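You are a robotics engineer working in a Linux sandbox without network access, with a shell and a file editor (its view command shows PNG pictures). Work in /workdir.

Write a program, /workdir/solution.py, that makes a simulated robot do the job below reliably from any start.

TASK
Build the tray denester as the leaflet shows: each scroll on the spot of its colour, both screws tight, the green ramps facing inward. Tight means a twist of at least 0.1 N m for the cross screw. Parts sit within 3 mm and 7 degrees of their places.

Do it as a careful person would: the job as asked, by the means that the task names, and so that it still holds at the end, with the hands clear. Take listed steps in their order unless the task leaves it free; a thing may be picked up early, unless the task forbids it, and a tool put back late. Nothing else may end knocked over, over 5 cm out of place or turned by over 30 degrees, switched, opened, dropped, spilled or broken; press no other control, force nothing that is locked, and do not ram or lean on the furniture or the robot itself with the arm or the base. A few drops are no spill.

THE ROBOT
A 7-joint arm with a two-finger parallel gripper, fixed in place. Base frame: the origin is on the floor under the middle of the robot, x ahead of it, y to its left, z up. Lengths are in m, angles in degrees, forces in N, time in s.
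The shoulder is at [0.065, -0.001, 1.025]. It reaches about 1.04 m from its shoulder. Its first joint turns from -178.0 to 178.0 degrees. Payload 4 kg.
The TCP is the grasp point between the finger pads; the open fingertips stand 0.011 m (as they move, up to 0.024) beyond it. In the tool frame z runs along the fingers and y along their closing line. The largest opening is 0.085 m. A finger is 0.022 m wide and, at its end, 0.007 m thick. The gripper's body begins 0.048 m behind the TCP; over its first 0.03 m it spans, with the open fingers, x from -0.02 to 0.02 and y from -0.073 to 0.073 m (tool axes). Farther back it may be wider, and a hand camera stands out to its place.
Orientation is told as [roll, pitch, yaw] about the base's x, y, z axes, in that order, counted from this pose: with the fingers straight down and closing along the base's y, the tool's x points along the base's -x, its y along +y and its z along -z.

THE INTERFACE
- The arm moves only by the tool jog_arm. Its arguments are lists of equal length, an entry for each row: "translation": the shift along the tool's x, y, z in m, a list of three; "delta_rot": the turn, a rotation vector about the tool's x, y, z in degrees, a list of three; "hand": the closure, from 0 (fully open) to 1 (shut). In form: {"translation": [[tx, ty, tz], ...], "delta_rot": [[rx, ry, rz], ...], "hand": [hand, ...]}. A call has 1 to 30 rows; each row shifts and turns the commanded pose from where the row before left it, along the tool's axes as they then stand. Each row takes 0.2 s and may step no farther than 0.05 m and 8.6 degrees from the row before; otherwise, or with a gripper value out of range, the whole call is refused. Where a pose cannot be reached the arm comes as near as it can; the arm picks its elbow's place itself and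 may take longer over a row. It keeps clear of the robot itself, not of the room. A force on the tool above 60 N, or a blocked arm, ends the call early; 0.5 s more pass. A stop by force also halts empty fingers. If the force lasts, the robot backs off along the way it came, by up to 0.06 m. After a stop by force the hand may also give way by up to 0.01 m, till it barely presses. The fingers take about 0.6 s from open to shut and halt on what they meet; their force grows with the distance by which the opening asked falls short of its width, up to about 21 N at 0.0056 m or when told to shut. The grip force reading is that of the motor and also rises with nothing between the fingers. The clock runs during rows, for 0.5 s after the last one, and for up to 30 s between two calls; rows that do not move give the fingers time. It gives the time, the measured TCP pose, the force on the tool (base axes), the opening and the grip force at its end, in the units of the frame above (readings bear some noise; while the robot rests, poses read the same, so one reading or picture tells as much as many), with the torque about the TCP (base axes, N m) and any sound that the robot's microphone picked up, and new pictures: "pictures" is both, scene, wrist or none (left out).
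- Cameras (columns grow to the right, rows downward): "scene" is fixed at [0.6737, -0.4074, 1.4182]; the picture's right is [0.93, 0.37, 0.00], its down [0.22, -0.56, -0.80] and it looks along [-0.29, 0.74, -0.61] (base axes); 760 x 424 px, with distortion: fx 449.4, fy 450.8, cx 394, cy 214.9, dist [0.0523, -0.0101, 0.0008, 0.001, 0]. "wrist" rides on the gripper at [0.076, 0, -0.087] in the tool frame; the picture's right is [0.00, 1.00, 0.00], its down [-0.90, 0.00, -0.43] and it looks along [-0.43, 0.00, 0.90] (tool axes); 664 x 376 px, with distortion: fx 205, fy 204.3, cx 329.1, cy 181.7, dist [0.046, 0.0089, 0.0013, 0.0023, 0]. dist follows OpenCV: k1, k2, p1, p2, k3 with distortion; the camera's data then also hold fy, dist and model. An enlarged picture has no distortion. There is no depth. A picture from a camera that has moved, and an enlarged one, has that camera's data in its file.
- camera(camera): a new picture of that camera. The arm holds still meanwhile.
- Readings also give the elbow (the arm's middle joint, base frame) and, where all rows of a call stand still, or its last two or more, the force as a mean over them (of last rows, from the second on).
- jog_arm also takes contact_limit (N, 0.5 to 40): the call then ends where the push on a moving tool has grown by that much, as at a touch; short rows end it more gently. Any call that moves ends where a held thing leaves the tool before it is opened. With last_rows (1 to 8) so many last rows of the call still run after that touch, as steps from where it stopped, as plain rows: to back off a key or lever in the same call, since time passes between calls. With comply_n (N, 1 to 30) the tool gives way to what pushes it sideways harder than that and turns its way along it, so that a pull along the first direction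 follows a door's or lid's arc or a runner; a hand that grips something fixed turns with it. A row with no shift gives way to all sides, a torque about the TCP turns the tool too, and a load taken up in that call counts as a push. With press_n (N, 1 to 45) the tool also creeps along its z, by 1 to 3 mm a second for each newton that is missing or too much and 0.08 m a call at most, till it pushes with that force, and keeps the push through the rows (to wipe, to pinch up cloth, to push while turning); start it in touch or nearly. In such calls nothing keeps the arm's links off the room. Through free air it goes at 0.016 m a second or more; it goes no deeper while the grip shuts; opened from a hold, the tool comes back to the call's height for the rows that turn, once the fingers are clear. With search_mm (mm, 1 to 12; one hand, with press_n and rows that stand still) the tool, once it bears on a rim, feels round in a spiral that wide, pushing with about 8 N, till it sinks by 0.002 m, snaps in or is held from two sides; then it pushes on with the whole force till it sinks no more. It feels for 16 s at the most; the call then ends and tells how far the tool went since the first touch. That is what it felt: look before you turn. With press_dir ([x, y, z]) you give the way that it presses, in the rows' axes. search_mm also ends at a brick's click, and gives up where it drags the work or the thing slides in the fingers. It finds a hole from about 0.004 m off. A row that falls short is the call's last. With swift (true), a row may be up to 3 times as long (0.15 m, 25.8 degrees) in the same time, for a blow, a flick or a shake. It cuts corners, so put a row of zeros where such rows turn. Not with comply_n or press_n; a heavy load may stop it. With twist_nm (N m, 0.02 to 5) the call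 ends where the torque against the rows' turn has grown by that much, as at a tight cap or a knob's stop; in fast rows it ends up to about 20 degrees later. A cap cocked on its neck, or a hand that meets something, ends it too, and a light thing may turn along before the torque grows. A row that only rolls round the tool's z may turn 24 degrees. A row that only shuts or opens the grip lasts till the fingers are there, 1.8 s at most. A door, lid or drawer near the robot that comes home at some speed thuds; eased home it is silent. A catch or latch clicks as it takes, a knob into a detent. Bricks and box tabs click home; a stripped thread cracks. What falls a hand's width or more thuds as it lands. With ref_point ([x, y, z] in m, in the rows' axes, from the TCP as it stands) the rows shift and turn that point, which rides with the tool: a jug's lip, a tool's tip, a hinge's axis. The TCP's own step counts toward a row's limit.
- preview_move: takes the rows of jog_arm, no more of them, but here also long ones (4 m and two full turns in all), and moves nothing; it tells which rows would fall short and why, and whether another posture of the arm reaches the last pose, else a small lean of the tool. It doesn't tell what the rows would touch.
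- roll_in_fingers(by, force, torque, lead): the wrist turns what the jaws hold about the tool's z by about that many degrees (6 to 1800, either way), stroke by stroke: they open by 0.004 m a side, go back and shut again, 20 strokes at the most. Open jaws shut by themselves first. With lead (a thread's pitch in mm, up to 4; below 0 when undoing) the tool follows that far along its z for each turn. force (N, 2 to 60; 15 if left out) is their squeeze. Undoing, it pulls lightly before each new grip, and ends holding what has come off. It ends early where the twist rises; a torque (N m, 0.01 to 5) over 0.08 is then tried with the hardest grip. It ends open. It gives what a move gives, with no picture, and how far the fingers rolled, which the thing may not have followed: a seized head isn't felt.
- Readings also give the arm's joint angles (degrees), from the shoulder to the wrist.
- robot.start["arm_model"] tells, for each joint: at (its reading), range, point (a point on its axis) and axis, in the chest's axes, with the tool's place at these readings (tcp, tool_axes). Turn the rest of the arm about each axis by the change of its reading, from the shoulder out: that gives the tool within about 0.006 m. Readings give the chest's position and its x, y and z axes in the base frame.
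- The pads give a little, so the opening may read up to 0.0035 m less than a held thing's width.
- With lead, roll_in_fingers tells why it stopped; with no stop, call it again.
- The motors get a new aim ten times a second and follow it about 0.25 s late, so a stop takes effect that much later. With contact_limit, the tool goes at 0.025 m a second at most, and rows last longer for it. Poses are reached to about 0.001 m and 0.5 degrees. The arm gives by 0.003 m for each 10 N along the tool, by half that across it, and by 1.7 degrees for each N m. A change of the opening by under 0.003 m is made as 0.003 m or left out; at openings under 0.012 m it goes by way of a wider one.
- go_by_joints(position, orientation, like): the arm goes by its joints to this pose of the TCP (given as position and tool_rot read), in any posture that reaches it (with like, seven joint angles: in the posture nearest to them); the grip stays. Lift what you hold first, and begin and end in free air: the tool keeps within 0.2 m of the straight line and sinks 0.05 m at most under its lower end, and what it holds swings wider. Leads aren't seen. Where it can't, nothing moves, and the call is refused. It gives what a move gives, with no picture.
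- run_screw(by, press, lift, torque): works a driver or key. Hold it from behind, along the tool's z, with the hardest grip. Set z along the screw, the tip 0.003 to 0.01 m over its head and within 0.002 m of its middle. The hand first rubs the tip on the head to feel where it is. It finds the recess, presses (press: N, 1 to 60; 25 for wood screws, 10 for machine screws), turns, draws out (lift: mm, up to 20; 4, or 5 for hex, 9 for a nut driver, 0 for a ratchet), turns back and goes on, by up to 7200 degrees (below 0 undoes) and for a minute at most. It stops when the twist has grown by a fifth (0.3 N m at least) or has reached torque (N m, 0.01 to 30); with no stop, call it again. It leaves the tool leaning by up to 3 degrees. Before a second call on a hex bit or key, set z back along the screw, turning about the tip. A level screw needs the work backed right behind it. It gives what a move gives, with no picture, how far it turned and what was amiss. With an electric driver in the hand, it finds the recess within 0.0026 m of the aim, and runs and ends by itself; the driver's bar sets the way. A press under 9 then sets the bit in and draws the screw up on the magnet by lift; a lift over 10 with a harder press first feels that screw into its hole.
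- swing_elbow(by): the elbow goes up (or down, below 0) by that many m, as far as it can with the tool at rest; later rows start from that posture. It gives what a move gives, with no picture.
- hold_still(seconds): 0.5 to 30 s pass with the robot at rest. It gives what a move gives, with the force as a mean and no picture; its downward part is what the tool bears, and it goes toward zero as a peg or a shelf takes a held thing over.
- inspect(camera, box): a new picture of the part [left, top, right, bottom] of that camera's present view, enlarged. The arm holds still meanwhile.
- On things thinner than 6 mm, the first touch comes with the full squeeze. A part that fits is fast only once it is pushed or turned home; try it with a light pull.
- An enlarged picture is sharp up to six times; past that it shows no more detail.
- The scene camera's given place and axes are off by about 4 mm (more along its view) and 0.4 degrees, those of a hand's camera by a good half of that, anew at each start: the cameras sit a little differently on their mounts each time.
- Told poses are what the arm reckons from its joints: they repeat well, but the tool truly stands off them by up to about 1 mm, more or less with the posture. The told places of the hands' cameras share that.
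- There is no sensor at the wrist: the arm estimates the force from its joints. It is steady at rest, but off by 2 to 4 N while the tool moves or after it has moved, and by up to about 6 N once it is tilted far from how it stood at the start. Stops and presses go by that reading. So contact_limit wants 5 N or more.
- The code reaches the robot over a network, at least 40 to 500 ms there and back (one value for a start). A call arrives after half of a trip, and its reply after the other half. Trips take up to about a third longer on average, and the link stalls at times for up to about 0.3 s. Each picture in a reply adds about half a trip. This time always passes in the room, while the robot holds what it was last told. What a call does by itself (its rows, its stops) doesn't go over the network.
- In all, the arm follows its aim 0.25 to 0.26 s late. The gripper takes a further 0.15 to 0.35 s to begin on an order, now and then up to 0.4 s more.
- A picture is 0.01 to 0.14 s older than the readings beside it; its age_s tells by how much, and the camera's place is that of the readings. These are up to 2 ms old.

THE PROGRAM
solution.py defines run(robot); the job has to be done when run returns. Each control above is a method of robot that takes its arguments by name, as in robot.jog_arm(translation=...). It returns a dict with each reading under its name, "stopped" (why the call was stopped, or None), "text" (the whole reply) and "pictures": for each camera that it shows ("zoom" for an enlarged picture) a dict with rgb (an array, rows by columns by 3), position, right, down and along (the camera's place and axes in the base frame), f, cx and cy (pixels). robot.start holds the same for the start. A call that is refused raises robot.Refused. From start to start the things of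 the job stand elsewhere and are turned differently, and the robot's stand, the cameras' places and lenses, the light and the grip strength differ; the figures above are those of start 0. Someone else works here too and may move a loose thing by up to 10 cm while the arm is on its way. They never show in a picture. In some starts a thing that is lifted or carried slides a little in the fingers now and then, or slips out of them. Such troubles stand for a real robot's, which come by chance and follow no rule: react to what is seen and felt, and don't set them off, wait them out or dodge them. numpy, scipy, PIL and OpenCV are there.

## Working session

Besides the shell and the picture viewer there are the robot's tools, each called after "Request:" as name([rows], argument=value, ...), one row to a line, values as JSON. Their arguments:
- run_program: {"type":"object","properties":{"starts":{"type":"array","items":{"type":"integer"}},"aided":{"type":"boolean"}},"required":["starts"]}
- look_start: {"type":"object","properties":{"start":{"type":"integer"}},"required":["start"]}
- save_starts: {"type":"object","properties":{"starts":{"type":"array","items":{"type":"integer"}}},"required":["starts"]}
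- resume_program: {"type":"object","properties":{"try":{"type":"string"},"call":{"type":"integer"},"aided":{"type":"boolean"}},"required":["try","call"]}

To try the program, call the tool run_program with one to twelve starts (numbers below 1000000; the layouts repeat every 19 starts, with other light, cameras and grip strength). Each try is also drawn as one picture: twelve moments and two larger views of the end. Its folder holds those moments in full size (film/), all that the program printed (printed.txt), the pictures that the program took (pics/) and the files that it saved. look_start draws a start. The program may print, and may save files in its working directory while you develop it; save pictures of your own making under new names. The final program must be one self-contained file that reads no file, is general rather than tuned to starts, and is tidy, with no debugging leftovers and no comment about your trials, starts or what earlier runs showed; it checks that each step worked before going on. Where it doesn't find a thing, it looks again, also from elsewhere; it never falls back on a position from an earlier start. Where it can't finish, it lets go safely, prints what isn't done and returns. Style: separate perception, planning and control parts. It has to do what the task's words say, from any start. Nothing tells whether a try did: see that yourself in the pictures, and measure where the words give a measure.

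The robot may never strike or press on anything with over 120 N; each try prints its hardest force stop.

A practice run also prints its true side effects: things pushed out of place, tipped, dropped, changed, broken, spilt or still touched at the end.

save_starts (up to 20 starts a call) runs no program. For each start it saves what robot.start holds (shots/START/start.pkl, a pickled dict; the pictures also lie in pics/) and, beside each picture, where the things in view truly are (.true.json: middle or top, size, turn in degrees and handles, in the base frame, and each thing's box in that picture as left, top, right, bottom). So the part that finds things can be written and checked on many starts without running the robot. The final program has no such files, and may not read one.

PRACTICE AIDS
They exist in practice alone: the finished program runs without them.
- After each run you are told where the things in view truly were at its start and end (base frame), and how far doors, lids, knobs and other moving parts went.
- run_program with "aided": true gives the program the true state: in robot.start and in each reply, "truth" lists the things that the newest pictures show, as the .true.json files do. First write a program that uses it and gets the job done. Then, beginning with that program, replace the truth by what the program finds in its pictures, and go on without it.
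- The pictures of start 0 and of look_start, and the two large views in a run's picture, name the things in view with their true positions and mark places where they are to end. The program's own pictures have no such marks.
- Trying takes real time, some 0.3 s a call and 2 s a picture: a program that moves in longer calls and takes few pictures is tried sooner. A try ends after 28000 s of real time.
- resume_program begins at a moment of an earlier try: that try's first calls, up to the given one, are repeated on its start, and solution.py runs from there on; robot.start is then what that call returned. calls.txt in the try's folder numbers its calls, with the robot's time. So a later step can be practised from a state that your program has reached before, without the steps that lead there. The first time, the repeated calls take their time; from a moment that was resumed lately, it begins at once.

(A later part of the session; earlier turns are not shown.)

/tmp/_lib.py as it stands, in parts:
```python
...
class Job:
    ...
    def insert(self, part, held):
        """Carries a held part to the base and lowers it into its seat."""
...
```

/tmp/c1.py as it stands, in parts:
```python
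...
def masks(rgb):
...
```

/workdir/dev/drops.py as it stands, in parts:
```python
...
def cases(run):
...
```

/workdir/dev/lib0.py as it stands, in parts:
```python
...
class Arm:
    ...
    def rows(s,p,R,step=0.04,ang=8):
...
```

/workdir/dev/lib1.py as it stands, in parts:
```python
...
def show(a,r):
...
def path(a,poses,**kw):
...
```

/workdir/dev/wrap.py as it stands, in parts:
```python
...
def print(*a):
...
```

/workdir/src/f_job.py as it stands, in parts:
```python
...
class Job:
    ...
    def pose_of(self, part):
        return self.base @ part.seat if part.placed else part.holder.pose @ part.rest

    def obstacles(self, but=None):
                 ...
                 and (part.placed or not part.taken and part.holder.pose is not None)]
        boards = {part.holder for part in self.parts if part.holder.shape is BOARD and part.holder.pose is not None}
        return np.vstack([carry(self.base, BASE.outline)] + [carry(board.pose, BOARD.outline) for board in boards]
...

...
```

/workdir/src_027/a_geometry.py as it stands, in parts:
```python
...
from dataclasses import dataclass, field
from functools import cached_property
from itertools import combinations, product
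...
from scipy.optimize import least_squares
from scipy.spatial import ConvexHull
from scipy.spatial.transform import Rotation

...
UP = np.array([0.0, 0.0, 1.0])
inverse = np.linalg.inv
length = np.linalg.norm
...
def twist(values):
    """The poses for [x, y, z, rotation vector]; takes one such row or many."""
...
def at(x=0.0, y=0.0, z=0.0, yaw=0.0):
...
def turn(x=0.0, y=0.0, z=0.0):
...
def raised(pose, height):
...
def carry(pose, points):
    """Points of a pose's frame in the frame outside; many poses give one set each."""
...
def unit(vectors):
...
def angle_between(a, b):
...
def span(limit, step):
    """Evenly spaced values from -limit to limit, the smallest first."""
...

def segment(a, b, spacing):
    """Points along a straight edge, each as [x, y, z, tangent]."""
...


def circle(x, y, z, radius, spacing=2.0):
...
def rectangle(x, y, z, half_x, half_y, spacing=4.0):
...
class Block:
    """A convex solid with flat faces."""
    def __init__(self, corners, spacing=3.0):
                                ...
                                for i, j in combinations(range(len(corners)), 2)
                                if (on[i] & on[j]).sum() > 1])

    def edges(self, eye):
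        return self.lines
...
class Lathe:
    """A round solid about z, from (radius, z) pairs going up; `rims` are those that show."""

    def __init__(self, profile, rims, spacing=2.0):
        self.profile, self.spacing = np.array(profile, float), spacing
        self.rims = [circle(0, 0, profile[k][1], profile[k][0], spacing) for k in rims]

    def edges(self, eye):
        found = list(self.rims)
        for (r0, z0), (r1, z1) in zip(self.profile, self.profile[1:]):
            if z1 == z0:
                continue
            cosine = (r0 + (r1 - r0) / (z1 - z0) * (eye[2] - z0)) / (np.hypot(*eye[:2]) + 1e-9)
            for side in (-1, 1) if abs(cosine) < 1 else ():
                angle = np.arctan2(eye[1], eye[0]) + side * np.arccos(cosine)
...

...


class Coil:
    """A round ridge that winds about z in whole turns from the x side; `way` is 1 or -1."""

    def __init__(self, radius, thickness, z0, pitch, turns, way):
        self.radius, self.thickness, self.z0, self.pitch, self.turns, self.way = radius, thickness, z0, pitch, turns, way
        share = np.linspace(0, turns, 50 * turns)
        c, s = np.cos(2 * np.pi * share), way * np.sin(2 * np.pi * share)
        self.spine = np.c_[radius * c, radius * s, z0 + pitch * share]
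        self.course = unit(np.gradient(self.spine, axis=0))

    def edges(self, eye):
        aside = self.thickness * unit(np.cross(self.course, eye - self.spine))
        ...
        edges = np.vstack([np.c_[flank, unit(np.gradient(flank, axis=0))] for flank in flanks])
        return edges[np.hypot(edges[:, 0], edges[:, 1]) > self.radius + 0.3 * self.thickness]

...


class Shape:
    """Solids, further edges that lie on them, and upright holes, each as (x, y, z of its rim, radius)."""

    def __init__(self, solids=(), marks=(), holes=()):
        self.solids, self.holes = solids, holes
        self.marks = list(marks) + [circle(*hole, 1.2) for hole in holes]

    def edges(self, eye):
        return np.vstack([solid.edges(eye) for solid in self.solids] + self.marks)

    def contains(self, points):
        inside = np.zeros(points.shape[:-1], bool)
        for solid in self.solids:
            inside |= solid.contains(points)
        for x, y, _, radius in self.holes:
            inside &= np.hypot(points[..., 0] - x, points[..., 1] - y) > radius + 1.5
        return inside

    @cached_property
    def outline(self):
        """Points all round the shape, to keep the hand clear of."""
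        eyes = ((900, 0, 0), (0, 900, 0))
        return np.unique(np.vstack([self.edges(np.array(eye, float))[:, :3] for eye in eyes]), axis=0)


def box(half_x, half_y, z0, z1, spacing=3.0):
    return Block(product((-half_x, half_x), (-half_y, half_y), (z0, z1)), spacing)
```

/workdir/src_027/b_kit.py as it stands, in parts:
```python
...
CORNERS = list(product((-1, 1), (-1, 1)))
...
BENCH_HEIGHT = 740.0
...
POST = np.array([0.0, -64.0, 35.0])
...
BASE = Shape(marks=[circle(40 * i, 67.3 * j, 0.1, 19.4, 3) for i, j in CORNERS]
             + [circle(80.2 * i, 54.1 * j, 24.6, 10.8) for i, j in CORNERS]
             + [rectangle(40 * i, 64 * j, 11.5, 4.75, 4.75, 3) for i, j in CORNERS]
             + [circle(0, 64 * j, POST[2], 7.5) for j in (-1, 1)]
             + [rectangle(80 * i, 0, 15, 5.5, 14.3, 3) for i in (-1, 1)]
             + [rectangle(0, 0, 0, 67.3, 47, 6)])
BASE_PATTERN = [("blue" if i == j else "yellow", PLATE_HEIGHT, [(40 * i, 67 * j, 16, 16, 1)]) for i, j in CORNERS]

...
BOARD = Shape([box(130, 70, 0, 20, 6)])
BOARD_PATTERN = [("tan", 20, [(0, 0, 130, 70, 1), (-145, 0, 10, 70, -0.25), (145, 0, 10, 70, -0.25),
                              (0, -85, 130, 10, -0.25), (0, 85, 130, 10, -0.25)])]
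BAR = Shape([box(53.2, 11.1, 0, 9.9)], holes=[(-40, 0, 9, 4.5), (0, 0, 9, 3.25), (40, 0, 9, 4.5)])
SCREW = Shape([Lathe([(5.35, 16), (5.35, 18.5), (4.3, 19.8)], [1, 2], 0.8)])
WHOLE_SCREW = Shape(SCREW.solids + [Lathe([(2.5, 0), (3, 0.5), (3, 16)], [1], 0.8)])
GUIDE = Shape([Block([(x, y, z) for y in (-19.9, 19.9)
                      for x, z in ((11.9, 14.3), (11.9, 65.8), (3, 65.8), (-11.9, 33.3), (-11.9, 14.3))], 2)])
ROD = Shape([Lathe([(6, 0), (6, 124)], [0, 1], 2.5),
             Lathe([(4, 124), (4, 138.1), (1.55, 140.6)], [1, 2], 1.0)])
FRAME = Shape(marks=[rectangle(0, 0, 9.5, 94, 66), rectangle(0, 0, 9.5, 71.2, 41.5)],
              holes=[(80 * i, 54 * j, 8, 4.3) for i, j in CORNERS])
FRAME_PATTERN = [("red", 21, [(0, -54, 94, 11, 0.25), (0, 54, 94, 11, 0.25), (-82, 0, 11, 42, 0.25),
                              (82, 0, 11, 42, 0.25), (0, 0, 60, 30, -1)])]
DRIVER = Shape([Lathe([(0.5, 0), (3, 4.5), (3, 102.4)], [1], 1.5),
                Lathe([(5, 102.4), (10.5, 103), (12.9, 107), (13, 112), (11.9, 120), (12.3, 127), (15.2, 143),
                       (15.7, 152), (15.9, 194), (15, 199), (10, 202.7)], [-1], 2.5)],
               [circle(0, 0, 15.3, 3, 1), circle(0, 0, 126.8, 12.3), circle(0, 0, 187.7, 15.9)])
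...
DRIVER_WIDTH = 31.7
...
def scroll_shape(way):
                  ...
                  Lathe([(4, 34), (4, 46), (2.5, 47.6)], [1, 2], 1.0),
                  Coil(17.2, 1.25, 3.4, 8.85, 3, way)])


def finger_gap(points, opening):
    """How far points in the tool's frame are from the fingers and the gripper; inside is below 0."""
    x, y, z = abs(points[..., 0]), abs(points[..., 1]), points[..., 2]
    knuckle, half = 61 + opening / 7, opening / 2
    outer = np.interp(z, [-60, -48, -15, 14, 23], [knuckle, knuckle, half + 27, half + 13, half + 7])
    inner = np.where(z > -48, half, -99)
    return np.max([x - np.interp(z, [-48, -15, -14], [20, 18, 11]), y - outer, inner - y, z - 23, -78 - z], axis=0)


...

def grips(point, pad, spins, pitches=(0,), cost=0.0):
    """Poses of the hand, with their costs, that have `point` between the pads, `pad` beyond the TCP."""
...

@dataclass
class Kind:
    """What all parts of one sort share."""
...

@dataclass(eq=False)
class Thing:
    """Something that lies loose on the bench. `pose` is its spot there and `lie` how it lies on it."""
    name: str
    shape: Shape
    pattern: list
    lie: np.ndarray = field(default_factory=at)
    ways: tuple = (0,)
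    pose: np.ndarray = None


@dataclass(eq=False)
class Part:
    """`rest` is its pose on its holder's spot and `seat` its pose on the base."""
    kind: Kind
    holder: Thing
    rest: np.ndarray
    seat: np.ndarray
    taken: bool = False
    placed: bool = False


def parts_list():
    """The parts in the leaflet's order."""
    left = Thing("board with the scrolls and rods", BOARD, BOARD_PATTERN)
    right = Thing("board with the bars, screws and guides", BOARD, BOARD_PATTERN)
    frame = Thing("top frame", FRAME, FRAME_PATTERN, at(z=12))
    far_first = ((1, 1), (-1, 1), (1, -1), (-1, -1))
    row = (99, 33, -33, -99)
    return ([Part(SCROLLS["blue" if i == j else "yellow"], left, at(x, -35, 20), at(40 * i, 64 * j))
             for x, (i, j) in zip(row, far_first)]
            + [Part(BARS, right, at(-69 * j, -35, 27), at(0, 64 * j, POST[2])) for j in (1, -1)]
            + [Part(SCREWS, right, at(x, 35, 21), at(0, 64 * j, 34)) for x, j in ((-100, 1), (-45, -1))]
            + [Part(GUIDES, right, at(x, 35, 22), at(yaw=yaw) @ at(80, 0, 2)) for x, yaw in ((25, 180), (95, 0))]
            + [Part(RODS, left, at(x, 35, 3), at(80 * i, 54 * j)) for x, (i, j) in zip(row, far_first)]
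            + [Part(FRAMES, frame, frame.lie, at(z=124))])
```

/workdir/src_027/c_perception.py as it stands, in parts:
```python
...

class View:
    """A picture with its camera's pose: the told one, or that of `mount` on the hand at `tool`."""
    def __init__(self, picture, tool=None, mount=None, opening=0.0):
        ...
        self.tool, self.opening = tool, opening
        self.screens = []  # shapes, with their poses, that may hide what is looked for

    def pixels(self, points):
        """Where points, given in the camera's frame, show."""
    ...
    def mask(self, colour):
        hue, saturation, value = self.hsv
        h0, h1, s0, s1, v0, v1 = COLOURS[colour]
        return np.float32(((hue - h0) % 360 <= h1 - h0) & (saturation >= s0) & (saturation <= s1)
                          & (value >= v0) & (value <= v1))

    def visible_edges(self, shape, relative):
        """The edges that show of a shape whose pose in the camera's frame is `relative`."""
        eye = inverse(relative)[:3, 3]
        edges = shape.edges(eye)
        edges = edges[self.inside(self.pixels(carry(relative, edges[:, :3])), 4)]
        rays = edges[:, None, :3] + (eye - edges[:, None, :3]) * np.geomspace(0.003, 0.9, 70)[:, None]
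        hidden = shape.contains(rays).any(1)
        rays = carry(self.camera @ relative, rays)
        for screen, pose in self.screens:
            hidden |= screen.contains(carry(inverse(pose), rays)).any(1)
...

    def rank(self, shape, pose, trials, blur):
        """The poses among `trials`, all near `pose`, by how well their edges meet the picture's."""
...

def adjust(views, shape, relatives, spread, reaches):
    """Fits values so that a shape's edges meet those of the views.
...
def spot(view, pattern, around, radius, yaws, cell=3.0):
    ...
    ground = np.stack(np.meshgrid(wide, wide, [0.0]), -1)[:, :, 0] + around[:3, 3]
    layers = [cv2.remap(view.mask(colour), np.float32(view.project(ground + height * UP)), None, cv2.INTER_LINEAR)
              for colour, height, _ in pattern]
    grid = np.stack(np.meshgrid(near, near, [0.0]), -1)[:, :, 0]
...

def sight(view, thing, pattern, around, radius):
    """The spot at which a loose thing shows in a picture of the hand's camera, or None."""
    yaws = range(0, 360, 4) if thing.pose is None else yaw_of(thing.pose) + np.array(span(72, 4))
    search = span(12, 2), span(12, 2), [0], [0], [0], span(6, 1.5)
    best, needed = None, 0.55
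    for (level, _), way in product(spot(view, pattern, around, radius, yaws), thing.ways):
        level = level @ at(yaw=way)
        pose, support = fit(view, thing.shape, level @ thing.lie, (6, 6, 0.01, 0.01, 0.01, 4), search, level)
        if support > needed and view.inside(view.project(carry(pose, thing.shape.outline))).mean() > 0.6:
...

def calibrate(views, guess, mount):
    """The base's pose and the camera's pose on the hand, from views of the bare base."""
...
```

View /tmp/m.png

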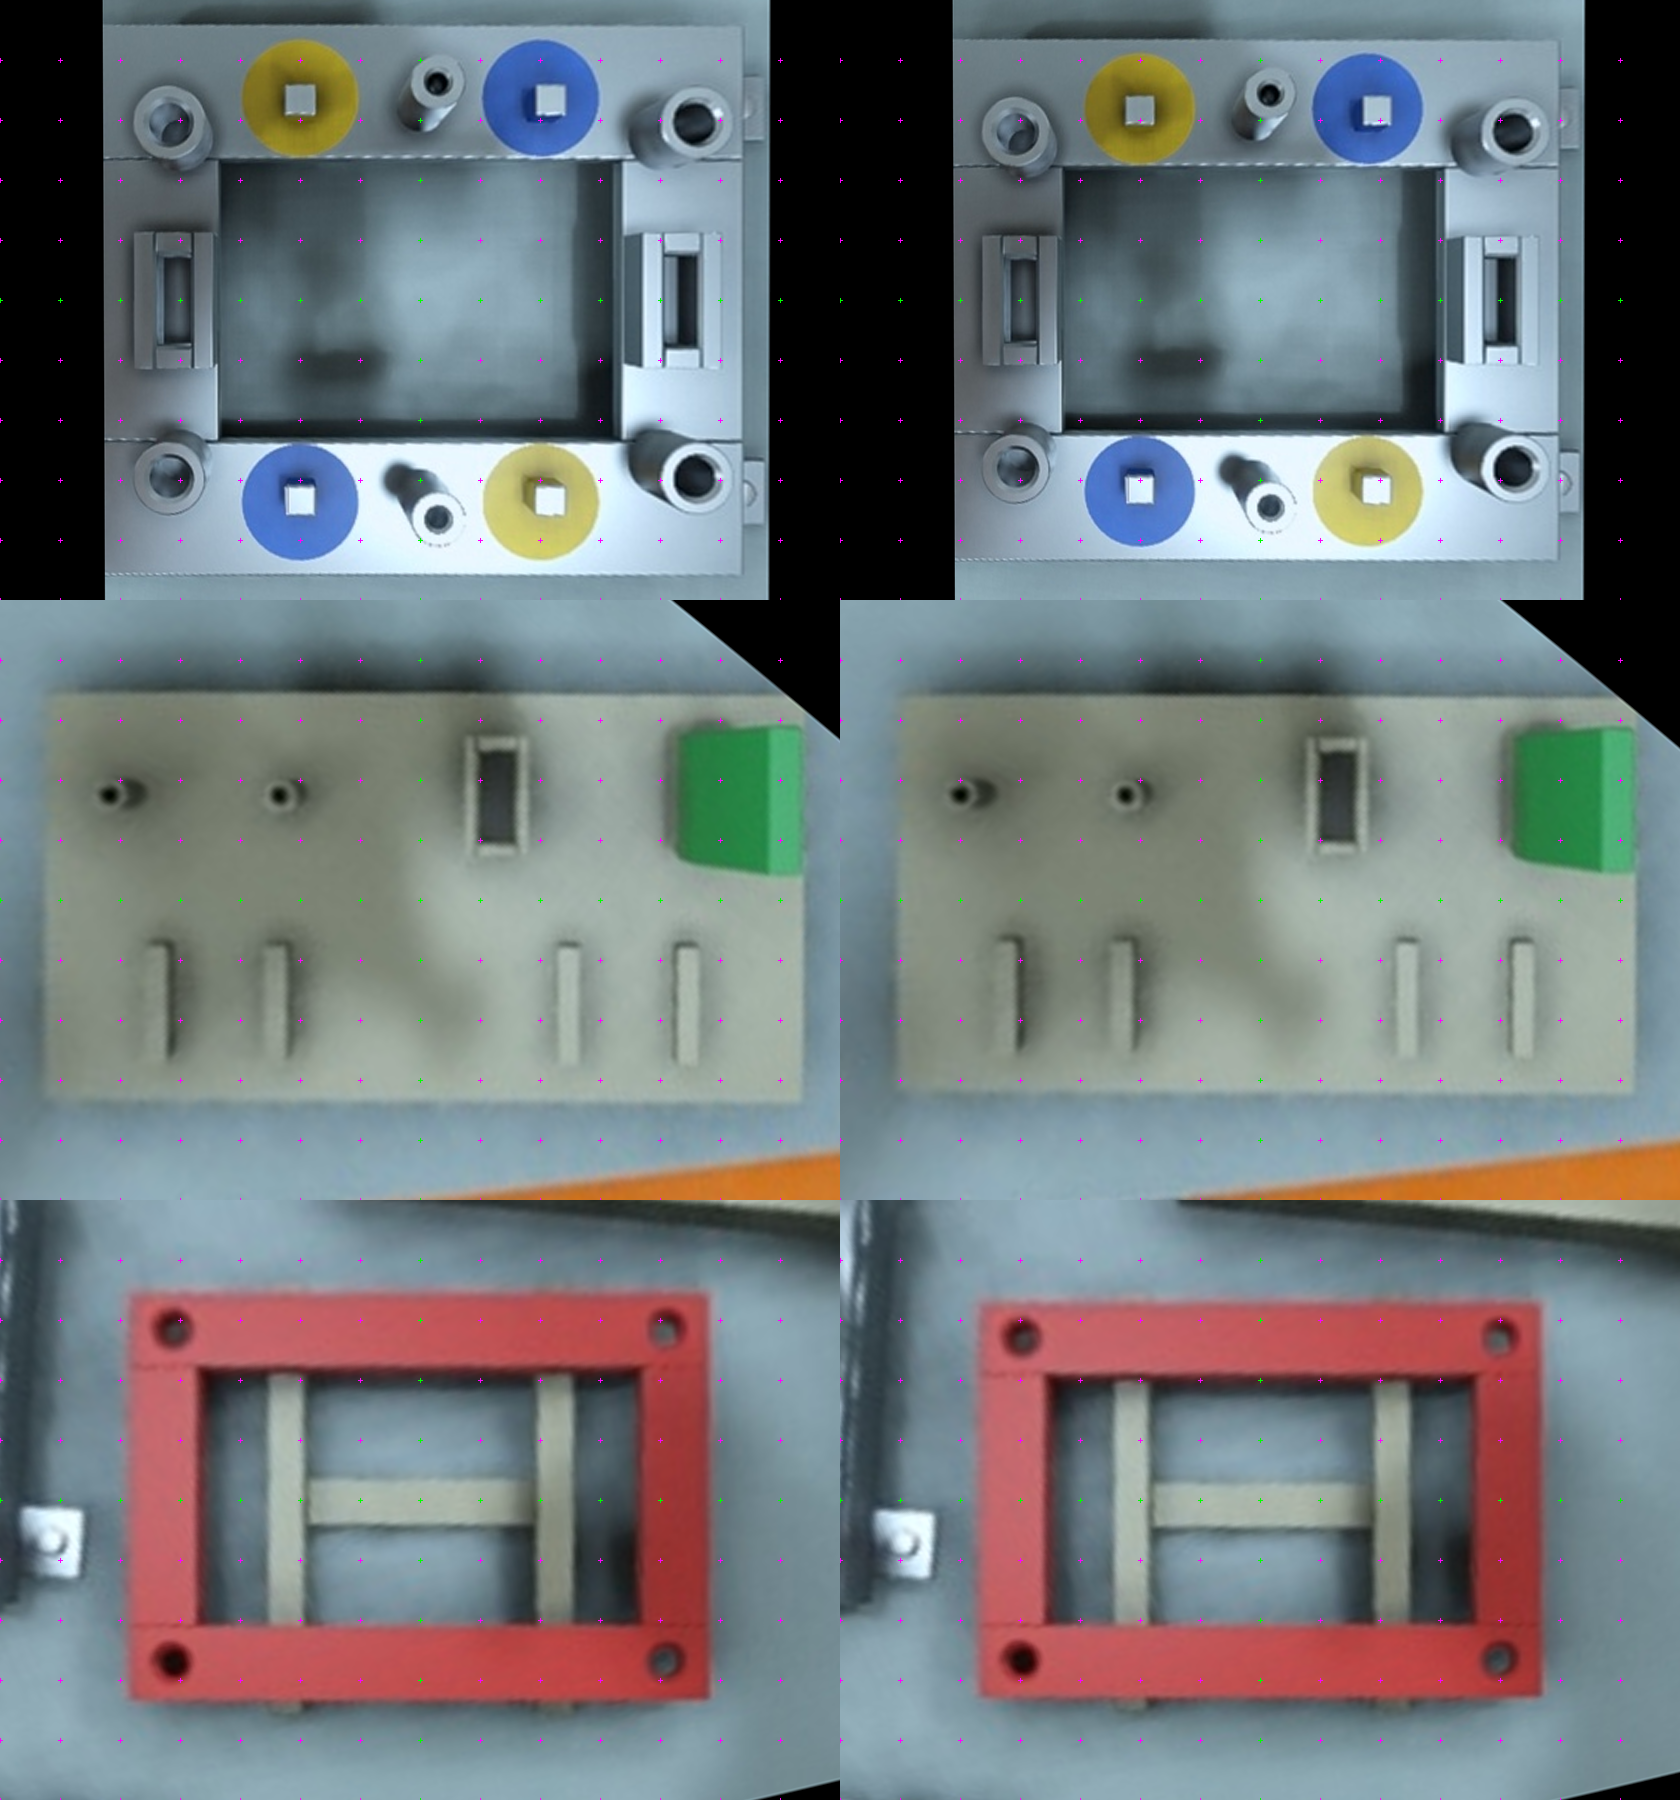

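```bash
cd /workdir; python - <<'E'
def sub(s,a,b,n=1):
    assert s.count(a)>=1,(a,s.count(a)); return s.replace(a,b) if n==0 else s.replace(a,b,n)
p='src/a_geometry.py'; s=open(p).read()
s=sub(s,"from scipy.spatial import ConvexHull\n","from scipy.spatial import ConvexHull, cKDTree\n")
s=sub(s,'''def segment(a, b, spacing):''','''def thinned(features, gap):
    """The indices of those rows that have no earlier one of them within `gap`."""
    tree, free, kept = cKDTree(features), np.ones(len(features), bool), []
    for k, feature in enumerate(features):
        if free[k]:
            kept.append(k)
            free[tree.query_ball_point(feature, gap)] = False
    return kept


def some(rows, count):
    return rows[np.linspace(0, len(rows) - 1, count).astype(int)]


def segment(a, b, spacing):''')
s=sub(s,'''                                if (on[i] & on[j]).sum() > 1])
''','''                                if (on[i] & on[j]).sum() > 1])
        self.hull = np.vstack([corners, self.lines[:, :3]])
''')
s=sub(s,'''    """A round solid about z, from (radius, z) pairs going up; `rims` are those that show."""

    def __init__(self, profile, rims, spacing=2.0):
        self.profile, self.spacing = np.array(profile, float), spacing
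        self.rims = [circle(0, 0, profile[k][1], profile[k][0], spacing) for k in rims]
''','''    """A round solid about z, from (radius, z) pairs going up; `rims` are those that show.

    `lines` run along it: -1 and 1 are its two sides, and those between are the streaks on shiny metal.
    """

    def __init__(self, profile, rims, spacing=2.0, lines=(-1, 1)):
        self.profile, self.spacing, self.lines = np.array(profile, float), spacing, lines
        self.rims = [circle(0, 0, profile[k][1], profile[k][0], spacing) for k in rims]
        self.hull = np.vstack([circle(0, 0, z, radius, 4)[:, :3] for radius, z in profile])
''')
s=sub(s,"for side in (-1, 1) if abs(cosine) < 1 else ():","for side in self.lines if abs(cosine) < 1 else ():")
s=sub(s,'''    """A round ridge that winds about z in whole turns from the x side; `way` is 1 or -1."""

    def __init__(self, radius, thickness, z0, pitch, turns, way):
        self.radius, self.thickness, self.z0, self.pitch, self.turns, self.way = radius, thickness, z0, pitch, turns, way
''','''    """A round ridge that winds about z in whole turns from the x side; `way` is 1 or -1.

    Its edges show only outside the radius `core`.
    """

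    def __init__(self, radius, thickness, z0, pitch, turns, way, core=0.0):
        self.radius, self.thickness, self.core = radius, thickness, core
        self.z0, self.pitch, self.turns, self.way = z0, pitch, turns, way
''')
s=sub(s,'''        self.course = unit(np.gradient(self.spine, axis=0))
''','''        self.course = unit(np.gradient(self.spine, axis=0))
        self.hull = self.spine + thickness * np.c_[c, s, 0 * c]
''')
s=sub(s,"> self.radius + 0.3 * self.thickness]","> self.core]")
s=s[:s.index("class Shape:")]+'''class Shape:
    """Solids, further edges that lie on them, and upright holes, each as (x, y, z of its rim, radius).

    `bulk` holds further solids, whose edges aren't looked for.
    """

    def __init__(self, solids=(), marks=(), holes=(), bulk=()):
        self.solids, self.holes, self.matter = list(solids), holes, list(solids) + list(bulk)
        self.marks = list(marks) + [circle(*hole, 1.2) for hole in holes]

    def edges(self, eye):
        return np.vstack([solid.edges(eye) for solid in self.solids] + self.marks)

    def contains(self, points):
        inside = np.zeros(points.shape[:-1], bool)
        for solid in self.solids:
            inside |= solid.contains(points)
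        for x, y, _, radius in self.holes:
            inside &= np.hypot(points[..., 0] - x, points[..., 1] - y) > radius + 1.5
        return inside

    @cached_property
    def outline(self):
        """Points on all the edges that may show."""
        eyes = ((900, 0, 0), (0, 900, 0))
        return np.unique(np.vstack([self.edges(np.array(eye, float))[:, :3] for eye in eyes]), axis=0)

    @cached_property
    def surface(self):
        """Points all round the shape, to keep the hand clear of."""
        return np.vstack([solid.hull for solid in self.matter] + ([self.outline[::2]] if self.solids else []))

    @cached_property
    def middle(self):
        return (self.outline.min(0) + self.outline.max(0)) / 2

    def resting(self, attitude):
        """The pose in which the shape, turned to an attitude, rests on the plane z = 0 over the origin."""
        pose = attitude @ at(*-self.middle)
        return raised(pose, -carry(pose, self.surface)[:, 2].min())


def box(half_x, half_y, z0, z1, spacing=3.0, x=0.0, y=0.0):
    return Block(product((x - half_x, x + half_x), (y - half_y, y + half_y), (z0, z1)), spacing)


def peg(x, y, radius, z0, z1):
    return Block(np.vstack([circle(x, y, z, radius)[::2, :3] for z in (z0, z1)]), 6)


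class Relief:
    """The heights, mm by mm, of shapes that stand at their poses on a level ground."""

    HALF = 1200

    def __init__(self, bodies, ground):
        self.points = np.vstack([carry(pose, shape.surface) for shape, pose in bodies])
        heights = np.full((2 * self.HALF, 2 * self.HALF), ground, np.float32)
        hulls = [carry(pose, solid.hull) for shape, pose in bodies for solid in shape.matter]
        for hull in sorted(hulls, key=lambda hull: hull[:, 2].max()):
            cv2.fillConvexPoly(heights, cv2.convexHull(self.cells(hull)), hull[:, 2].max())
        self.maps = {0: heights}

    def cells(self, points):
        return np.clip(points[..., :2] + self.HALF + 0.5, 0, 2 * self.HALF - 1).astype(np.int32)

    def height(self, points, margin=0):
        """The greatest height within `margin` of each point."""
        if margin not in self.maps:
            disc = cv2.getStructuringElement(cv2.MORPH_ELLIPSE, (2 * margin + 1, 2 * margin + 1))
            self.maps[margin] = cv2.dilate(self.maps[0], disc)
        cells = self.cells(points)
        return self.maps[margin][cells[..., 1], cells[..., 0]]

    def headroom(self, points, margin=0):
        """How far the points could sink before one touches something."""
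        return (points[:, 2] - self.height(points, margin)).min()

    def contains(self, points):
        return points[..., 2] < self.height(points) - 2


'''
open(p,'w').write(s)

p='src/b_kit.py'; s=open(p).read()
s=sub(s,'''             + [rectangle(0, 0, 0, 67.3, 47, 6)])
''','''             + [rectangle(0, 0, 0, 67.3, 47, 6)],
             bulk=[solid for i in (-1, 1) for solid in (
                 box(107.5, 22.5, -30, 0, 5, y=69.5 * i), box(20, 47, -30, 0, 5, x=87.5 * i),
                 box(12, 21.5, 0, 15, 4, x=80 * i), peg(0, 64 * i, 7.5, 0, POST[2]))]
             + [solid for i, j in CORNERS for solid in (
                 peg(80 * i, 54 * j, 11, 0, 24.6), box(4.8, 4.8, 0, 11.5, 5, 40 * i, 64 * j),
                 box(11, 11, -30, -24, 6, 118 * i, 72 * j))])
LEAFLET = Shape(bulk=[box(230, 60, -30, 235, 15, y=255)])
''')
s=sub(s,'''BOARD_PATTERN = [''','''FITTED_BOARD = Shape(BOARD.solids, bulk=[box(3.5, 20, 20, 27, 5, x, -34) for x in (-89, -49, 49, 89)]
                     + [peg(x, 35, 5, 20, 34) for x in (-100, -45)] + [box(10, 19, 20, 34, 5, x, 35) for x in (25, 95)])
BOARD_PATTERN = [''')
s=sub(s,'''WHOLE_SCREW = Shape(SCREW.solids + [Lathe([(2.5, 0), (3, 0.5), (3, 16)], [1], 0.8)])
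''','''WHOLE_SCREW = Shape([Lathe(SCREW.solids[0].profile, [0, 1, 2], 0.8), Lathe([(2.5, 0), (3, 0.5), (3, 16)], [1], 0.8)])
''')
s=sub(s,'''ROD = Shape([Lathe([(6, 0)''','''WHOLE_GUIDE = Shape(GUIDE.solids + [box(5, 13.8, 0, 14.3, 2)])
ROD = Shape([Lathe([(6, 0)''')
s=sub(s,'''FRAME = Shape(marks=[rectangle(0, 0, 9.5, 94, 66), rectangle(0, 0, 9.5, 71.2, 41.5)],
              holes=[(80 * i, 54 * j, 8, 4.3) for i, j in CORNERS])
''','''FRAME = Shape(marks=[rectangle(0, 0, 9.5, 94, 66), rectangle(0, 0, 9.5, 71.2, 41.5)],
              holes=[(80 * i, 54 * j, 8, 4.3) for i, j in CORNERS],
              bulk=[solid for i in (-1, 1) for solid in (
                  box(94, 12.2, 0, 9.5, 5, y=53.8 * i), box(11.4, 41.5, 0, 9.5, 5, x=82.6 * i))])
FRAME_REST = Shape(bulk=[box(6, 72, 0, 12, 5, x=45 * i) for i in (-1, 1)] + [box(39, 8, 0, 8, 5)])
''')
s=sub(s,'''                  Coil(17.2, 1.25, 3.4, 8.85, 3, way)])


def finger_gap(points, opening):
    """How far points in the tool's frame are from the fingers and the gripper; inside is below 0."""
    x, y, z = abs(points[..., 0]), abs(points[..., 1]), points[..., 2]
    knuckle, half = 61 + opening / 7, opening / 2
    outer = np.interp(z, [-60, -48, -15, 14, 23], [knuckle, knuckle, half + 27, half + 13, half + 7])
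    inner = np.where(z > -48, half, -99)
    return np.max([x - np.interp(z, [-48, -15, -14], [20, 18, 11]), y - outer, inner - y, z - 23, -78 - z], axis=0)
''','''                  Coil(17.2, 1.25, 3.4, 8.85, 3, way, 17.6)])


def scroll_likeness(way):
    """A scroll as it shows from all sides."""
    return Shape([Lathe([(15.5, 0), (15.5, 32.5), (14.1, 34)], [0, 1], 1.2),
                  Lathe([(4, 34), (4, 46), (2.5, 47.6)], [1], 1.0, (-1, 0, 1)),
                  Coil(16.1, 2.2, 3.4, 8.85, 3, way)])


def rod_likeness(lines):
    return Shape([Lathe([(6, 0), (6, 124)], [], 1 + 0.6 * len(lines), lines),
                  Lathe([(4, 124), (4, 138.1), (1.55, 140.6)], [1], 0.5 * len(lines), lines)],
                 [circle(0, 0, z, 6, 0.9) for z in (0, 124)])


def finger_extent(z, opening):
    """How far a finger reaches along the tool's x and y at a level of the tool's z."""
    knuckle, half = 61 + opening / 7, opening / 2
    return (np.interp(z, [-48, -15, -14], [20, 18, 11]),
            np.interp(z, [-48, -15, 14, 23], [knuckle, half + 27, half + 13, half + 7]))


def finger_gap(points, opening):
    """How far points in the tool's frame are from the fingers and the gripper; inside is below 0."""
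    x, y, z = abs(points[..., 0]), abs(points[..., 1]), points[..., 2]
    wide, outer = finger_extent(z, opening)
    return np.max([x - wide, y - outer, np.where(z > -48, opening / 2, -99) - y, z - 23, -78 - z], axis=0)
''')
s=sub(s,'''def grips(point''','''@cache
def hand_points(opening):
    """Points all over the hand, in the tool's frame."""
    points = list(product(np.linspace(-65, 95, 21), np.linspace(-32, 32, 9), [-72]))
    points += [point for z in range(-70, -360, -12) for point in circle(0, 0, z, 48, 12)[:, :3]]
    for z in (23.5, 19, 14, 7, 0, -7, -15, -25, -36, -48, -60):
        wide, outer = finger_extent(z, opening)
        across = np.linspace(opening / 2, outer, 3 + int(24 - z) // 12)
        points += product(np.linspace(-wide, wide, 7), np.r_[across, -across], [z])
    return np.array(points)


def grips(point''')
s=s[:s.index("@dataclass\nclass Kind")]+'''@dataclass(eq=False)
class Astray:
    """How a sort of part is found and taken when it has left its holder."""
    likenesses: list   # its shape for the search: first the one that is found most easily, last the truest
    cell: float        # the step of the search
    extent: tuple      # its half sizes along those axes whose direction shows
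    lies: list         # the attitudes in which it can rest
    pinches: list      # frames with y along a closing line and z along the part's own, each with its width
    tinted: list = ()  # lines inside it that have its colour
    hold: float = 0.0  # the height at which it is held to be stood up
    hole: float = 0.0  # the depth of its hole in the holder, if it can't stand alone
    round: bool = False

    @cached_property
    def attitudes(self):
        """Its lies in all directions and tilted, as finely as the search needs."""
        tilts = sorted((tilt for tilt in product(span(33, 3), repeat=2) if length(tilt) < 34), key=length)
        yaws = twist([(0, 0, 0, 0, 0, yaw) for yaw in range(0, 360, 2)])
        spins = (0, 90, 180, 270) if self.round and self.extent[0] else (0,)
        poses = np.concatenate([turn(*tilt) @ yaws @ lie @ at(yaw=spin)
                                for tilt, lie, spin in product(tilts, self.lies, spins)])
        return poses[thinned((poses[:, :3, :3] * self.extent).reshape(-1, 9), 2.2 * self.cell)]


@dataclass(eq=False)
class Kind:
    """What all parts of one sort share."""
    name: str
    shape: Shape     # as it shows in its holder and in its seat
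    whole: Shape
    colour: str      # "" for bare metal or white
    width: float     # between the pads
    depth: float     # how far it goes into its seat
    spins: tuple     # turns about z with which it fits its seat
    play: tuple      # how far it may sit from its place in its holder
    clarity: float   # the share of its edges that has to show there
    grips: list
    astray: Astray


ROUND = tuple(range(0, 360, 45))
LYING = turn(y=-90)
SCROLLS = {colour: Kind(
    f"{colour} scroll", scroll_shape(way), scroll_shape(way), colour, 35.3, 12, (0,), (3, 3, 0.5, 0.2, 0.2, 0.3), 0.7,
    grips((0, 0, 20), 12.5, (35, 145), span(10, 10)),
    Astray([scroll_likeness(way)], 2, (4, 0, 26), [at(), LYING],
           [(at(z=z, yaw=spin), 35.3) for z in (20, 10, 28) for spin in ROUND[:4]],
           [circle(0, 0, z, 13) for z in (3, 17, 31)], hold=22, round=True))
    for colour, way in (("blue", -1), ("yellow", 1))}
BARS = Kind(
    "bearing bar", BAR, BAR, "", 22, 13, (0, 180), (3, 3, 0.5, 0.2, 0.2, 3), 0.75,
    grips((0, 0, 5), 16, (0, 180), span(10, 10)),
    Astray([BAR], 2, (53, 11, 0), [at(), turn(x=90)],
           [(at(x, 0, 5) @ turn(x=roll), width) for x in span(48, 16) for roll, width in ((0, 22), (-90, 9.9))]))
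SCREWS = Kind(
    "cross screw", SCREW, WHOLE_SCREW, "", 10.4, 11, ROUND, (3, 3, 0.3, 0.01, 0.01, 0.01), 0.65,
    grips((0, 0, 18), 22.5, ROUND),
    Astray([WHOLE_SCREW], 1, (0, 0, 12), [turn(y=-79)], [(at(z=z), 10.4) for z in (17.5, 11, 24)],
           hold=17.5, hole=13, round=True))
GUIDES = Kind(
    "end guide", GUIDE, WHOLE_GUIDE, "green", 40, 13, (0,), (3, 3, 0.5, 0.5, 0.5, 3), 0.7,
    grips((5, 0, 45), 13, (0,), span(24, 6)) + grips((5, 0, 45), 13, (180,), span(24, 6), 3),
    Astray([WHOLE_GUIDE], 3, (0, 20, 30), [at(), turn(y=90), turn(y=-115), turn(x=90), turn(x=-90)],
           [(at(3, 0, z), 40) for z in (36, 24, 50)] + [(at(z=z, yaw=90), 23.8) for z in (26, 18)],
           [rectangle(x, 0, z, half, 17) for x, z, half in ((0, 17, 9), (0, 32, 9), (7.5, 63, 2))], hold=32))
RODS = Kind(
    "guide rod", ROD, ROD, "", 11.9, 25, ROUND, (3, 3, 0.5, 1, 1, 0.01), 0.65,
    grips((0, 0, 107), 12, (90, 270), span(24, 6)),
    Astray([rod_likeness((-1, -0.3, 0, 0.3, 1)), rod_likeness((-1, 1))], 2, (0, 0, 70), [at(), LYING],
           [(at(z=z, yaw=spin), 11.9) for z in range(13, 120, 14) for spin in (0, 90)], hold=98, hole=17, round=True))
FRAMES = Kind(
    "top frame", FRAME, FRAME, "red", 23.5, 17, (0, 180), (3, 3, 0.7, 0.2, 0.2, 3), 0.5,
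    [grip for side in (-1, 1) for grip in grips((0, 54 * side, 5), 13, (0, 180), span(24, 6))
     + grips((82.6 * side, 0, 5), 13, (90, 270), span(30, 6), 6)],
    Astray([FRAME], 4, (94, 66, 0), [at()],
           [(at(yaw=yaw) @ at(x, y, 5), 23.5) for yaw, y in ((0, 54), (180, 54), (90, 82.6), (270, 82.6))
            for x in span(22, 22)], [rectangle(0, 0, 5, 82.6, 54)]))
DRIVERS = Kind(
    "driver", DRIVER, DRIVER, "", DRIVER_WIDTH, 0, (0,), (3, 3, 0.5, 0.01, 0.2, 3), 0.5, [],
    Astray([DRIVER], 3, (0, 0, 100), [turn(y=-86.5)], [(at(z=z), DRIVER_WIDTH) for z in (156, 170, 184)], round=True))


@dataclass(eq=False)
class Holder:
    """What lies loose on the bench and holds parts. It is found by `shape`, which lies on its spot as `lie`."""
    name: str
    shape: Shape
    pattern: list
    body: Shape
    lie: np.ndarray = field(default_factory=at)
    ways: tuple = (0,)
    pose: np.ndarray = None


@dataclass(eq=False)
class Part:
    """`rest` is its pose on its holder's spot and `seat` its pose on the base."""
    kind: Kind
    holder: Holder
    rest: np.ndarray
    seat: np.ndarray = None
    held: np.ndarray = None       # its pose in the tool's frame, while it is in the hand
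    last_near: np.ndarray = None  # the point near which it lies, once it has left its holder
    placed: bool = False

    @property
    def at_rest(self):
        return self.held is None and self.last_near is None and not self.placed


def parts_list():
    """The parts in the leaflet's order."""
    left = Holder("board with the scrolls and rods", BOARD, BOARD_PATTERN, BOARD)
    right = Holder("board with the bars, screws and guides", BOARD, BOARD_PATTERN, FITTED_BOARD)
    frame = Holder("top frame", FRAME, FRAME_PATTERN, FRAME_REST, at(z=12))
    far_first = ((1, 1), (-1, 1), (1, -1), (-1, -1))
    row = (99, 33, -33, -99)
    return ([Part(SCROLLS["blue" if i == j else "yellow"], left, at(x, -35, 20), at(40 * i, 64 * j))
             for x, (i, j) in zip(row, far_first)]
            + [Part(BARS, right, at(-69 * j, -35, 27), at(0, 64 * j, POST[2])) for j in (1, -1)]
            + [Part(SCREWS, right, at(x, 35, 21), at(0, 64 * j, 34)) for x, j in ((-100, 1), (-45, -1))]
            + [Part(GUIDES, right, at(x, 35, 22), at(yaw=yaw) @ at(80, 0, 2)) for x, yaw in ((25, 180), (95, 0))]
            + [Part(RODS, left, at(x, 35, 3), at(80 * i, 54 * j)) for x, (i, j) in zip(row, far_first)]
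            + [Part(FRAMES, frame, frame.lie, at(z=124))])


def driver_part():
    return Part(DRIVERS, Holder("driver", DRIVER, DRIVER_PATTERN, None, DRIVER_LYING, (0, 180)), DRIVER_LYING)


'''
open(p,'w').write(s)
p='src/a_geometry.py'; s=open(p).read()
s=sub(s,"from functools import cached_property","from functools import cache, cached_property")
open(p,'w').write(s)

p='src/c_perception.py'; s=open(p).read()
a=s.index("    def rank(self"); b=s.index("def adjust(")
s=s[:a]+'''    def grain_field(self, blur, point):
        """The doubled direction across the picture's edges, blurred by so many mm at a point."""
        sigma = max(0.7, round(2 * blur * self.scale(inverse(self.camera), point[None])[0]) / 2)
        if sigma not in self.fields:
            gx, gy = self.slopes
            xx, yy, xy = (gx * gx).sum(2), (gy * gy).sum(2), (gx * gy).sum(2)
            weight = 1 / (xx + yy + (2 * self.grain) ** 2)
            self.fields[sigma] = cv2.GaussianBlur(np.dstack([(xx - yy) * weight, 2 * xy * weight]), (0, 0), sigma)
        return self.fields[sigma]

    def agreement(self, edges, trials, field):
        """How well edges, at each of many poses, run with a field of the picture's edges."""
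        scores = []
        for batch in np.array_split(trials, 1 + len(trials) // 2000):
            here, across = self.traces(edges[::1 + len(edges) // 160], inverse(self.camera) @ batch)
            found = cv2.remap(field, np.float32(here), None, cv2.INTER_LINEAR)
            nx, ny = across[..., 0], across[..., 1]
            scores.append((found[..., 0] * (nx * nx - ny * ny) + found[..., 1] * 2 * nx * ny).mean(1))
        return np.concatenate(scores)

    def rank(self, shape, pose, trials, blur):
        """The poses among `trials`, all near `pose`, by how well their edges meet the picture's."""
        edges = self.visible_edges(shape, inverse(self.camera) @ pose)
        if len(edges) < 12:
            return trials
        field = self.grain_field(blur, carry(pose, edges[:, :3]).mean(0))
        return trials[np.argsort(-self.agreement(edges, trials, field))]

    def sample(self, image, points):
        return cv2.remap(image, np.float32(self.project(points)), None, cv2.INTER_LINEAR)


'''+s[b:]
s=sub(s,'''        self.screens = []  # shapes, with their poses, that may hide what is looked for
''','''        self.screens = []  # shapes, with their poses, that may hide what is looked for
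        self.fields, self.masks = {}, {}
''')
s=sub(s,'''        hue, saturation, value = self.hsv
        h0, h1, s0, s1, v0, v1 = COLOURS[colour]
        return np.float32(((hue - h0) % 360 <= h1 - h0) & (saturation >= s0) & (saturation <= s1)
                          & (value >= v0) & (value <= v1))
''','''        if colour not in self.masks:
            hue, saturation, value = self.hsv
            h0, h1, s0, s1, v0, v1 = COLOURS[colour]
            self.masks[colour] = np.float32(((hue - h0) % 360 <= h1 - h0) & (saturation >= s0) & (saturation <= s1)
                                            & (value >= v0) & (value <= v1))
        return self.masks[colour]
''')
s=sub(s,'''    def visible_edges(self, shape, relative):
        """The edges that show of a shape whose pose in the camera's frame is `relative`."""
        eye = inverse(relative)[:3, 3]
        edges = shape.edges(eye)
        edges = edges[self.inside(self.pixels(carry(relative, edges[:, :3])), 4)]
        rays = edges[:, None, :3] + (eye - edges[:, None, :3]) * np.geomspace(0.003, 0.9, 70)[:, None]
        hidden = shape.contains(rays).any(1)
        rays = carry(self.camera @ relative, rays)
        for screen''','''    def visible_edges(self, shape, relative):
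        """The edges that show of a shape whose pose in the camera's frame is `relative`."""
        eye = inverse(relative)[:3, 3]
        edges = shape.edges(eye)
        edges = edges[self.inside(self.pixels(carry(relative, edges[:, :3])), 4)]
        rays = sight_lines(edges, eye)
        hidden = shape.contains(rays).any(1)
        rays = carry(self.camera @ relative, rays)
        for screen''')
s=sub(s,'''class View:''','''def sight_lines(edges, eye):
    return edges[:, None, :3] + (eye - edges[:, None, :3]) * np.geomspace(0.003, 0.9, 70)[:, None]


class View:''')
s=sub(s,'''    layers = [cv2.remap(view.mask(colour), np.float32(view.project(ground + height * UP)), None, cv2.INTER_LINEAR)
              for colour, height, _ in pattern]''','''    layers = [view.sample(view.mask(colour), ground + height * UP) for colour, height, _ in pattern]''')
s=s.replace("def sight(view, thing,","def sight(view, holder,").replace("The spot at which a loose thing shows","The spot at which a holder shows").replace("thing.pose","holder.pose").replace("thing.ways","holder.ways").replace("thing.shape","holder.shape").replace("thing.lie","holder.lie")
s=sub(s,'''def calibrate(''','''def capped(field):
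    """A field of edges in which all clear edges count the same."""
    return field / np.maximum(length(field, axis=2, keepdims=True), 0.5)


def core_of(shape):
    """Some points well inside a shape."""
    offsets = some(shape.surface, 40) - shape.middle
    return shape.middle + np.sign(offsets) * np.maximum(abs(offsets) - 4, 0)


def sweep(view, colour, grid, levels, blur):
    """What a view shows at each point of a stack of grids: edges in eight directions, and a colour."""
    field = capped(view.grain_field(blur, grid.mean((0, 1)) + 30 * UP))
    layers = np.dstack([field, view.mask(colour) - 0.5 if colour else 0 * field[..., 0]])
    stack = np.array([view.sample(100 * layers, grid + level * UP) for level in levels])
    weights = [(np.cos(angle), np.sin(angle), 0) for angle in np.arange(8) * np.pi / 4] + [(0, 0, 2)]
    return [np.int16(stack @ np.float32(weight)) for weight in weights]


def hunt(views, kind, point, radius, relief):
    """Poses in which a part may lie within `radius` of a point, the likeliest first."""
    astray, shape, cell = kind.astray, kind.astray.likenesses[0], kind.astray.cell
    margin = length(shape.outline - shape.middle, axis=1).max() + 2 * cell
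    wide, high = int(2 * radius / cell), int(52 / cell)
    steps = np.arange(wide + 2 * margin / cell + 1) * cell - radius - margin
    grid = np.stack(np.meshgrid(steps + point[0], steps + point[1], [BENCH_HEIGHT - 2 * cell]), -1)[:, :, 0]
    levels = np.arange(high + margin / cell + 1) * 2 * cell
    stacks = [sweep(view, kind.colour, grid, levels, 0.6 * cell) for view in views]
    ground, core = relief.height(grid) - grid[..., 2], core_of(shape)

    def cells(pose, points):
        return np.round((carry(pose, points[:, :3]) + (margin, margin, 0)) / (cell, cell, 2 * cell)).astype(int)

    found = []
    for attitude in astray.attitudes:
        pose, score = shape.resting(attitude), np.zeros((high, wide, wide), np.int16)
        for view, stack in zip(views, stacks):
            relative = inverse(view.camera) @ at(*point[:2], BENCH_HEIGHT + 20) @ pose
            eye = inverse(relative)[:3, 3]
            edges = some(shape.edges(eye), 150)
            edges = some(edges[~shape.contains(sight_lines(edges, eye)[:, ::2]).any(1)], 50)
            across = view.traces(edges, relative)[1]
            probes = list(zip(np.round(np.arctan2(across[:, 1], across[:, 0]) * 8 / np.pi).astype(int) % 8,
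                              cells(pose, edges)))
            if astray.tinted:
                probes += [(8, place) for place in cells(pose, some(np.vstack(astray.tinted), 20))]
            for layer, (x, y, z) in probes:
                score += stack[layer][z:z + high, y:y + wide, x:x + wide]
        lowest = np.max([ground[y:y + wide, x:x + wide] - levels[z + 1] for x, y, z in cells(pose, core)], axis=0)
        score[levels[:high, None, None] < lowest] = 0
        for _ in range(3):
            z, y, x = np.unravel_index(score.argmax(), score.shape)
            found.append((score[z, y, x], at(*grid[y, x] + (margin, margin, levels[z])) @ pose))
            near = int(20 / cell)
            score[:, max(y - near, 0):y + near, max(x - near, 0):x + near] = 0
    poses = np.array([pose for _, pose in sorted(found, key=lambda item: -item[0])])
    features = np.c_[(poses[:, :3, :3] * astray.extent).reshape(-1, 9), carry(poses, shape.middle[None])[:, 0]]
    return list(poses[thinned(features, 5 * cell)])


def merits(views, kind, shape, trials, blur):
    """How well views bear out a part at each of some poses that are near the first; 1 is the most."""
    total, counts = 0.0, []
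    for view in views:
        relative = inverse(view.camera) @ trials[0]
        edges = view.visible_edges(shape, relative)
        if len(edges) >= 20:
            score = view.agreement(edges, trials, capped(view.grain_field(blur, trials[0, :3, 3])))
            if kind.astray.tinted:
                inside = carry(trials, some(np.vstack(kind.astray.tinted), 40)[:, :3])
                score = 0.7 * score + 0.3 * (2 * view.sample(view.mask(kind.colour), inside).mean(1) - 1)
            total = total + len(edges) * score
            counts.append(len(edges))
    if len(counts) < 2:
        return np.zeros(len(trials))
    return total / max(sum(counts), 0.35 * len(views) * len(shape.edges(np.array([300.0, 0, 300]))))


def polish(views, kind, pose):
    """The pose near this one that views bear out best for a part, and its merit."""
    astray, dice, results = kind.astray, np.random.default_rng(0), []
    levers = np.sqrt(np.sum(np.square(astray.extent)) - np.square(astray.extent))
    spread = astray.cell * np.r_[1, 1, 1, np.degrees(1 / np.maximum(levers, 4))]
    for shape in astray.likenesses:
        for share in (1.5, 1, 1, 0.6, 0.6, 0.4, 0.3):
            changes = np.vstack([np.zeros(6), dice.normal(size=(250, 6)) * spread * share])
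            trials = pose @ at(*shape.middle) @ twist(changes) @ at(*-shape.middle)
            scores = merits(views, kind, shape, trials, astray.cell * (0.6 if share > 0.5 else 0.3))
            pose = trials[scores.argmax()]
        results.append(scores.max())
    return pose, np.mean(results)


def recognise(views, kind, point, radius, relief, niches):
    """The merits and poses in which a part may lie near a point, the best first.

    It can't reach into the relief, unless it is at one of the poses in `niches`.
    """
    for view in views:
        view.screens = [(relief, np.eye(4))]
    found = []
    for niche in niches:
        if length((niche[:3, 3] - point)[:2]) < radius:
            pose, merit = polish(views, kind, niche)
            found += [(merit + 0.03, pose)] * (length(pose[:2, 3] - niche[:2, 3]) < 4)
    for guess in hunt(views, kind, point, radius, relief)[:40]:
        pose, merit = polish(views, kind, guess)
        found += [(merit, pose)] * (relief.headroom(carry(pose, core_of(kind.whole))) > -3)
    return sorted(found, key=lambda item: -item[0])


def calibrate(''')
s=s.replace("found += [(merit + 0.03, pose)] * (length(pose[:2, 3] - niche[:2, 3]) < 4)","if length(pose[:2, 3] - niche[:2, 3]) < 4:\n                found.append((merit + 0.03, pose))")
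s=s.replace("found += [(merit, pose)] * (relief.headroom(carry(pose, core_of(kind.whole))) > -3)","if relief.headroom(carry(pose, core_of(kind.whole))) > -3:\n            found.append((merit, pose))")
open(p,'w').write(s)
E
cat > /tmp/h3.py <<'E'
import sys,time; sys.path.insert(0,'/workdir/dev')
from drops import *
KK={k.name:k for k in [*SCROLLS.values(),BARS,SCREWS,GUIDES,RODS,FRAMES,DRIVERS]}
for arg in sys.argv[1:]:
    run,idx=arg.split(':'); C=cases('028_start'+run); ims=[]
    for i in map(int,idx.split(',')):
        c=C[i]; k=KK[c['name']]; t=time.time(); rel=Relief([(BASE,c['base'])],BENCH_HEIGHT)
        res=recognise(c['views'],k,c['pt'],120,rel,[]); mid=k.whole.middle
        def err(p): return min((length(np.array(y['centre'])*1000-carry(p,mid[None])[0]),y['tilt']) for y in c['truth'])
        print(run,i,k.name,'t %.0f'%(time.time()-t),'best %.2f err %.1f (%d) tilt %.0f'%(res[0][0],*err(res[0][1]),angle_between(res[0][1][:3,2],UP)),'wrong',next(('%.2f %.0f'%(m,err(p)[0]) for m,p in res if err(p)[0]>10),''),'true',next(('%.2f'%m for m,p in res if err(p)[0]<=10),''),flush=True)
E
export OMP_NUM_THREADS=1 OPENBLAS_NUM_THREADS=1; (timeout 570 python /tmp/h3.py 6:0,1,2,7,11,9 1:1,10,11 > /tmp/o6.txt 2>&1 &) ; sleep 3; timeout 560 python /tmp/h3.py 5:3,6,10,12,8,13,14,4; sleep 20; cat /tmp/o6.txt
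```

```text
5 3 blue scroll t 31 best 0.68 err 1.0 (90) tilt 90 wrong 0.58 14 true 0.68
5 6 cross screw t 27 best 0.71 err 78.9 (79) tilt 2 wrong 0.71 79 true 
5 10 guide rod t 41 best 0.73 err 1.0 (73) tilt 73 wrong 0.64 41 true 0.73
5 12 guide rod t 41 best 0.53 err 36.2 (73) tilt 68 wrong 0.53 36 true 0.35
5 8 end guide t 34 best 0.89 err 0.8 (90) tilt 89 wrong 0.71 13 true 0.89
5 13 top frame t 37 best 0.39 err 2.2 (18) tilt 23 wrong 0.30 24 true 0.39
5 14 driver t 22 best 0.85 err 4.1 (22) tilt 86 wrong 0.57 17 true 0.85
5 4 bearing bar t 68 best 0.57 err 53.2 (0) tilt 80 wrong 0.57 53 true 
6 0 blue scroll t 31 best 0.72 err 1.5 (90) tilt 90 wrong 0.66 16 true 0.72
6 1 yellow scroll t 31 best 0.84 err 1.2 (0) tilt 1 wrong 0.81 14 true 0.84
6 2 yellow scroll t 32 best 0.66 err 0.8 (90) tilt 91 wrong 0.42 10 true 0.66
6 7 cross screw t 27 best 0.69 err 26.0 (19) tilt 14 wrong 0.69 26 true 0.67
6 11 guide rod t 39 best 0.61 err 1.2 (87) tilt 82 wrong  true 0.61
6 9 end guide t 32 best 0.74 err 1.6 (90) tilt 90 wrong 0.52 16 true 0.74
1 1 yellow scroll t 34 best 0.83 err 0.6 (0) tilt 4 wrong 0.79 14 true 0.83
1 10 guide rod t 40 best 0.47 err 29.8 (102) tilt 98 wrong 0.47 30 true 
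1 11 guide rod t 42 best 0.61 err 4.8 (90) tilt 91 wrong 0.46 20 true 0.61
```

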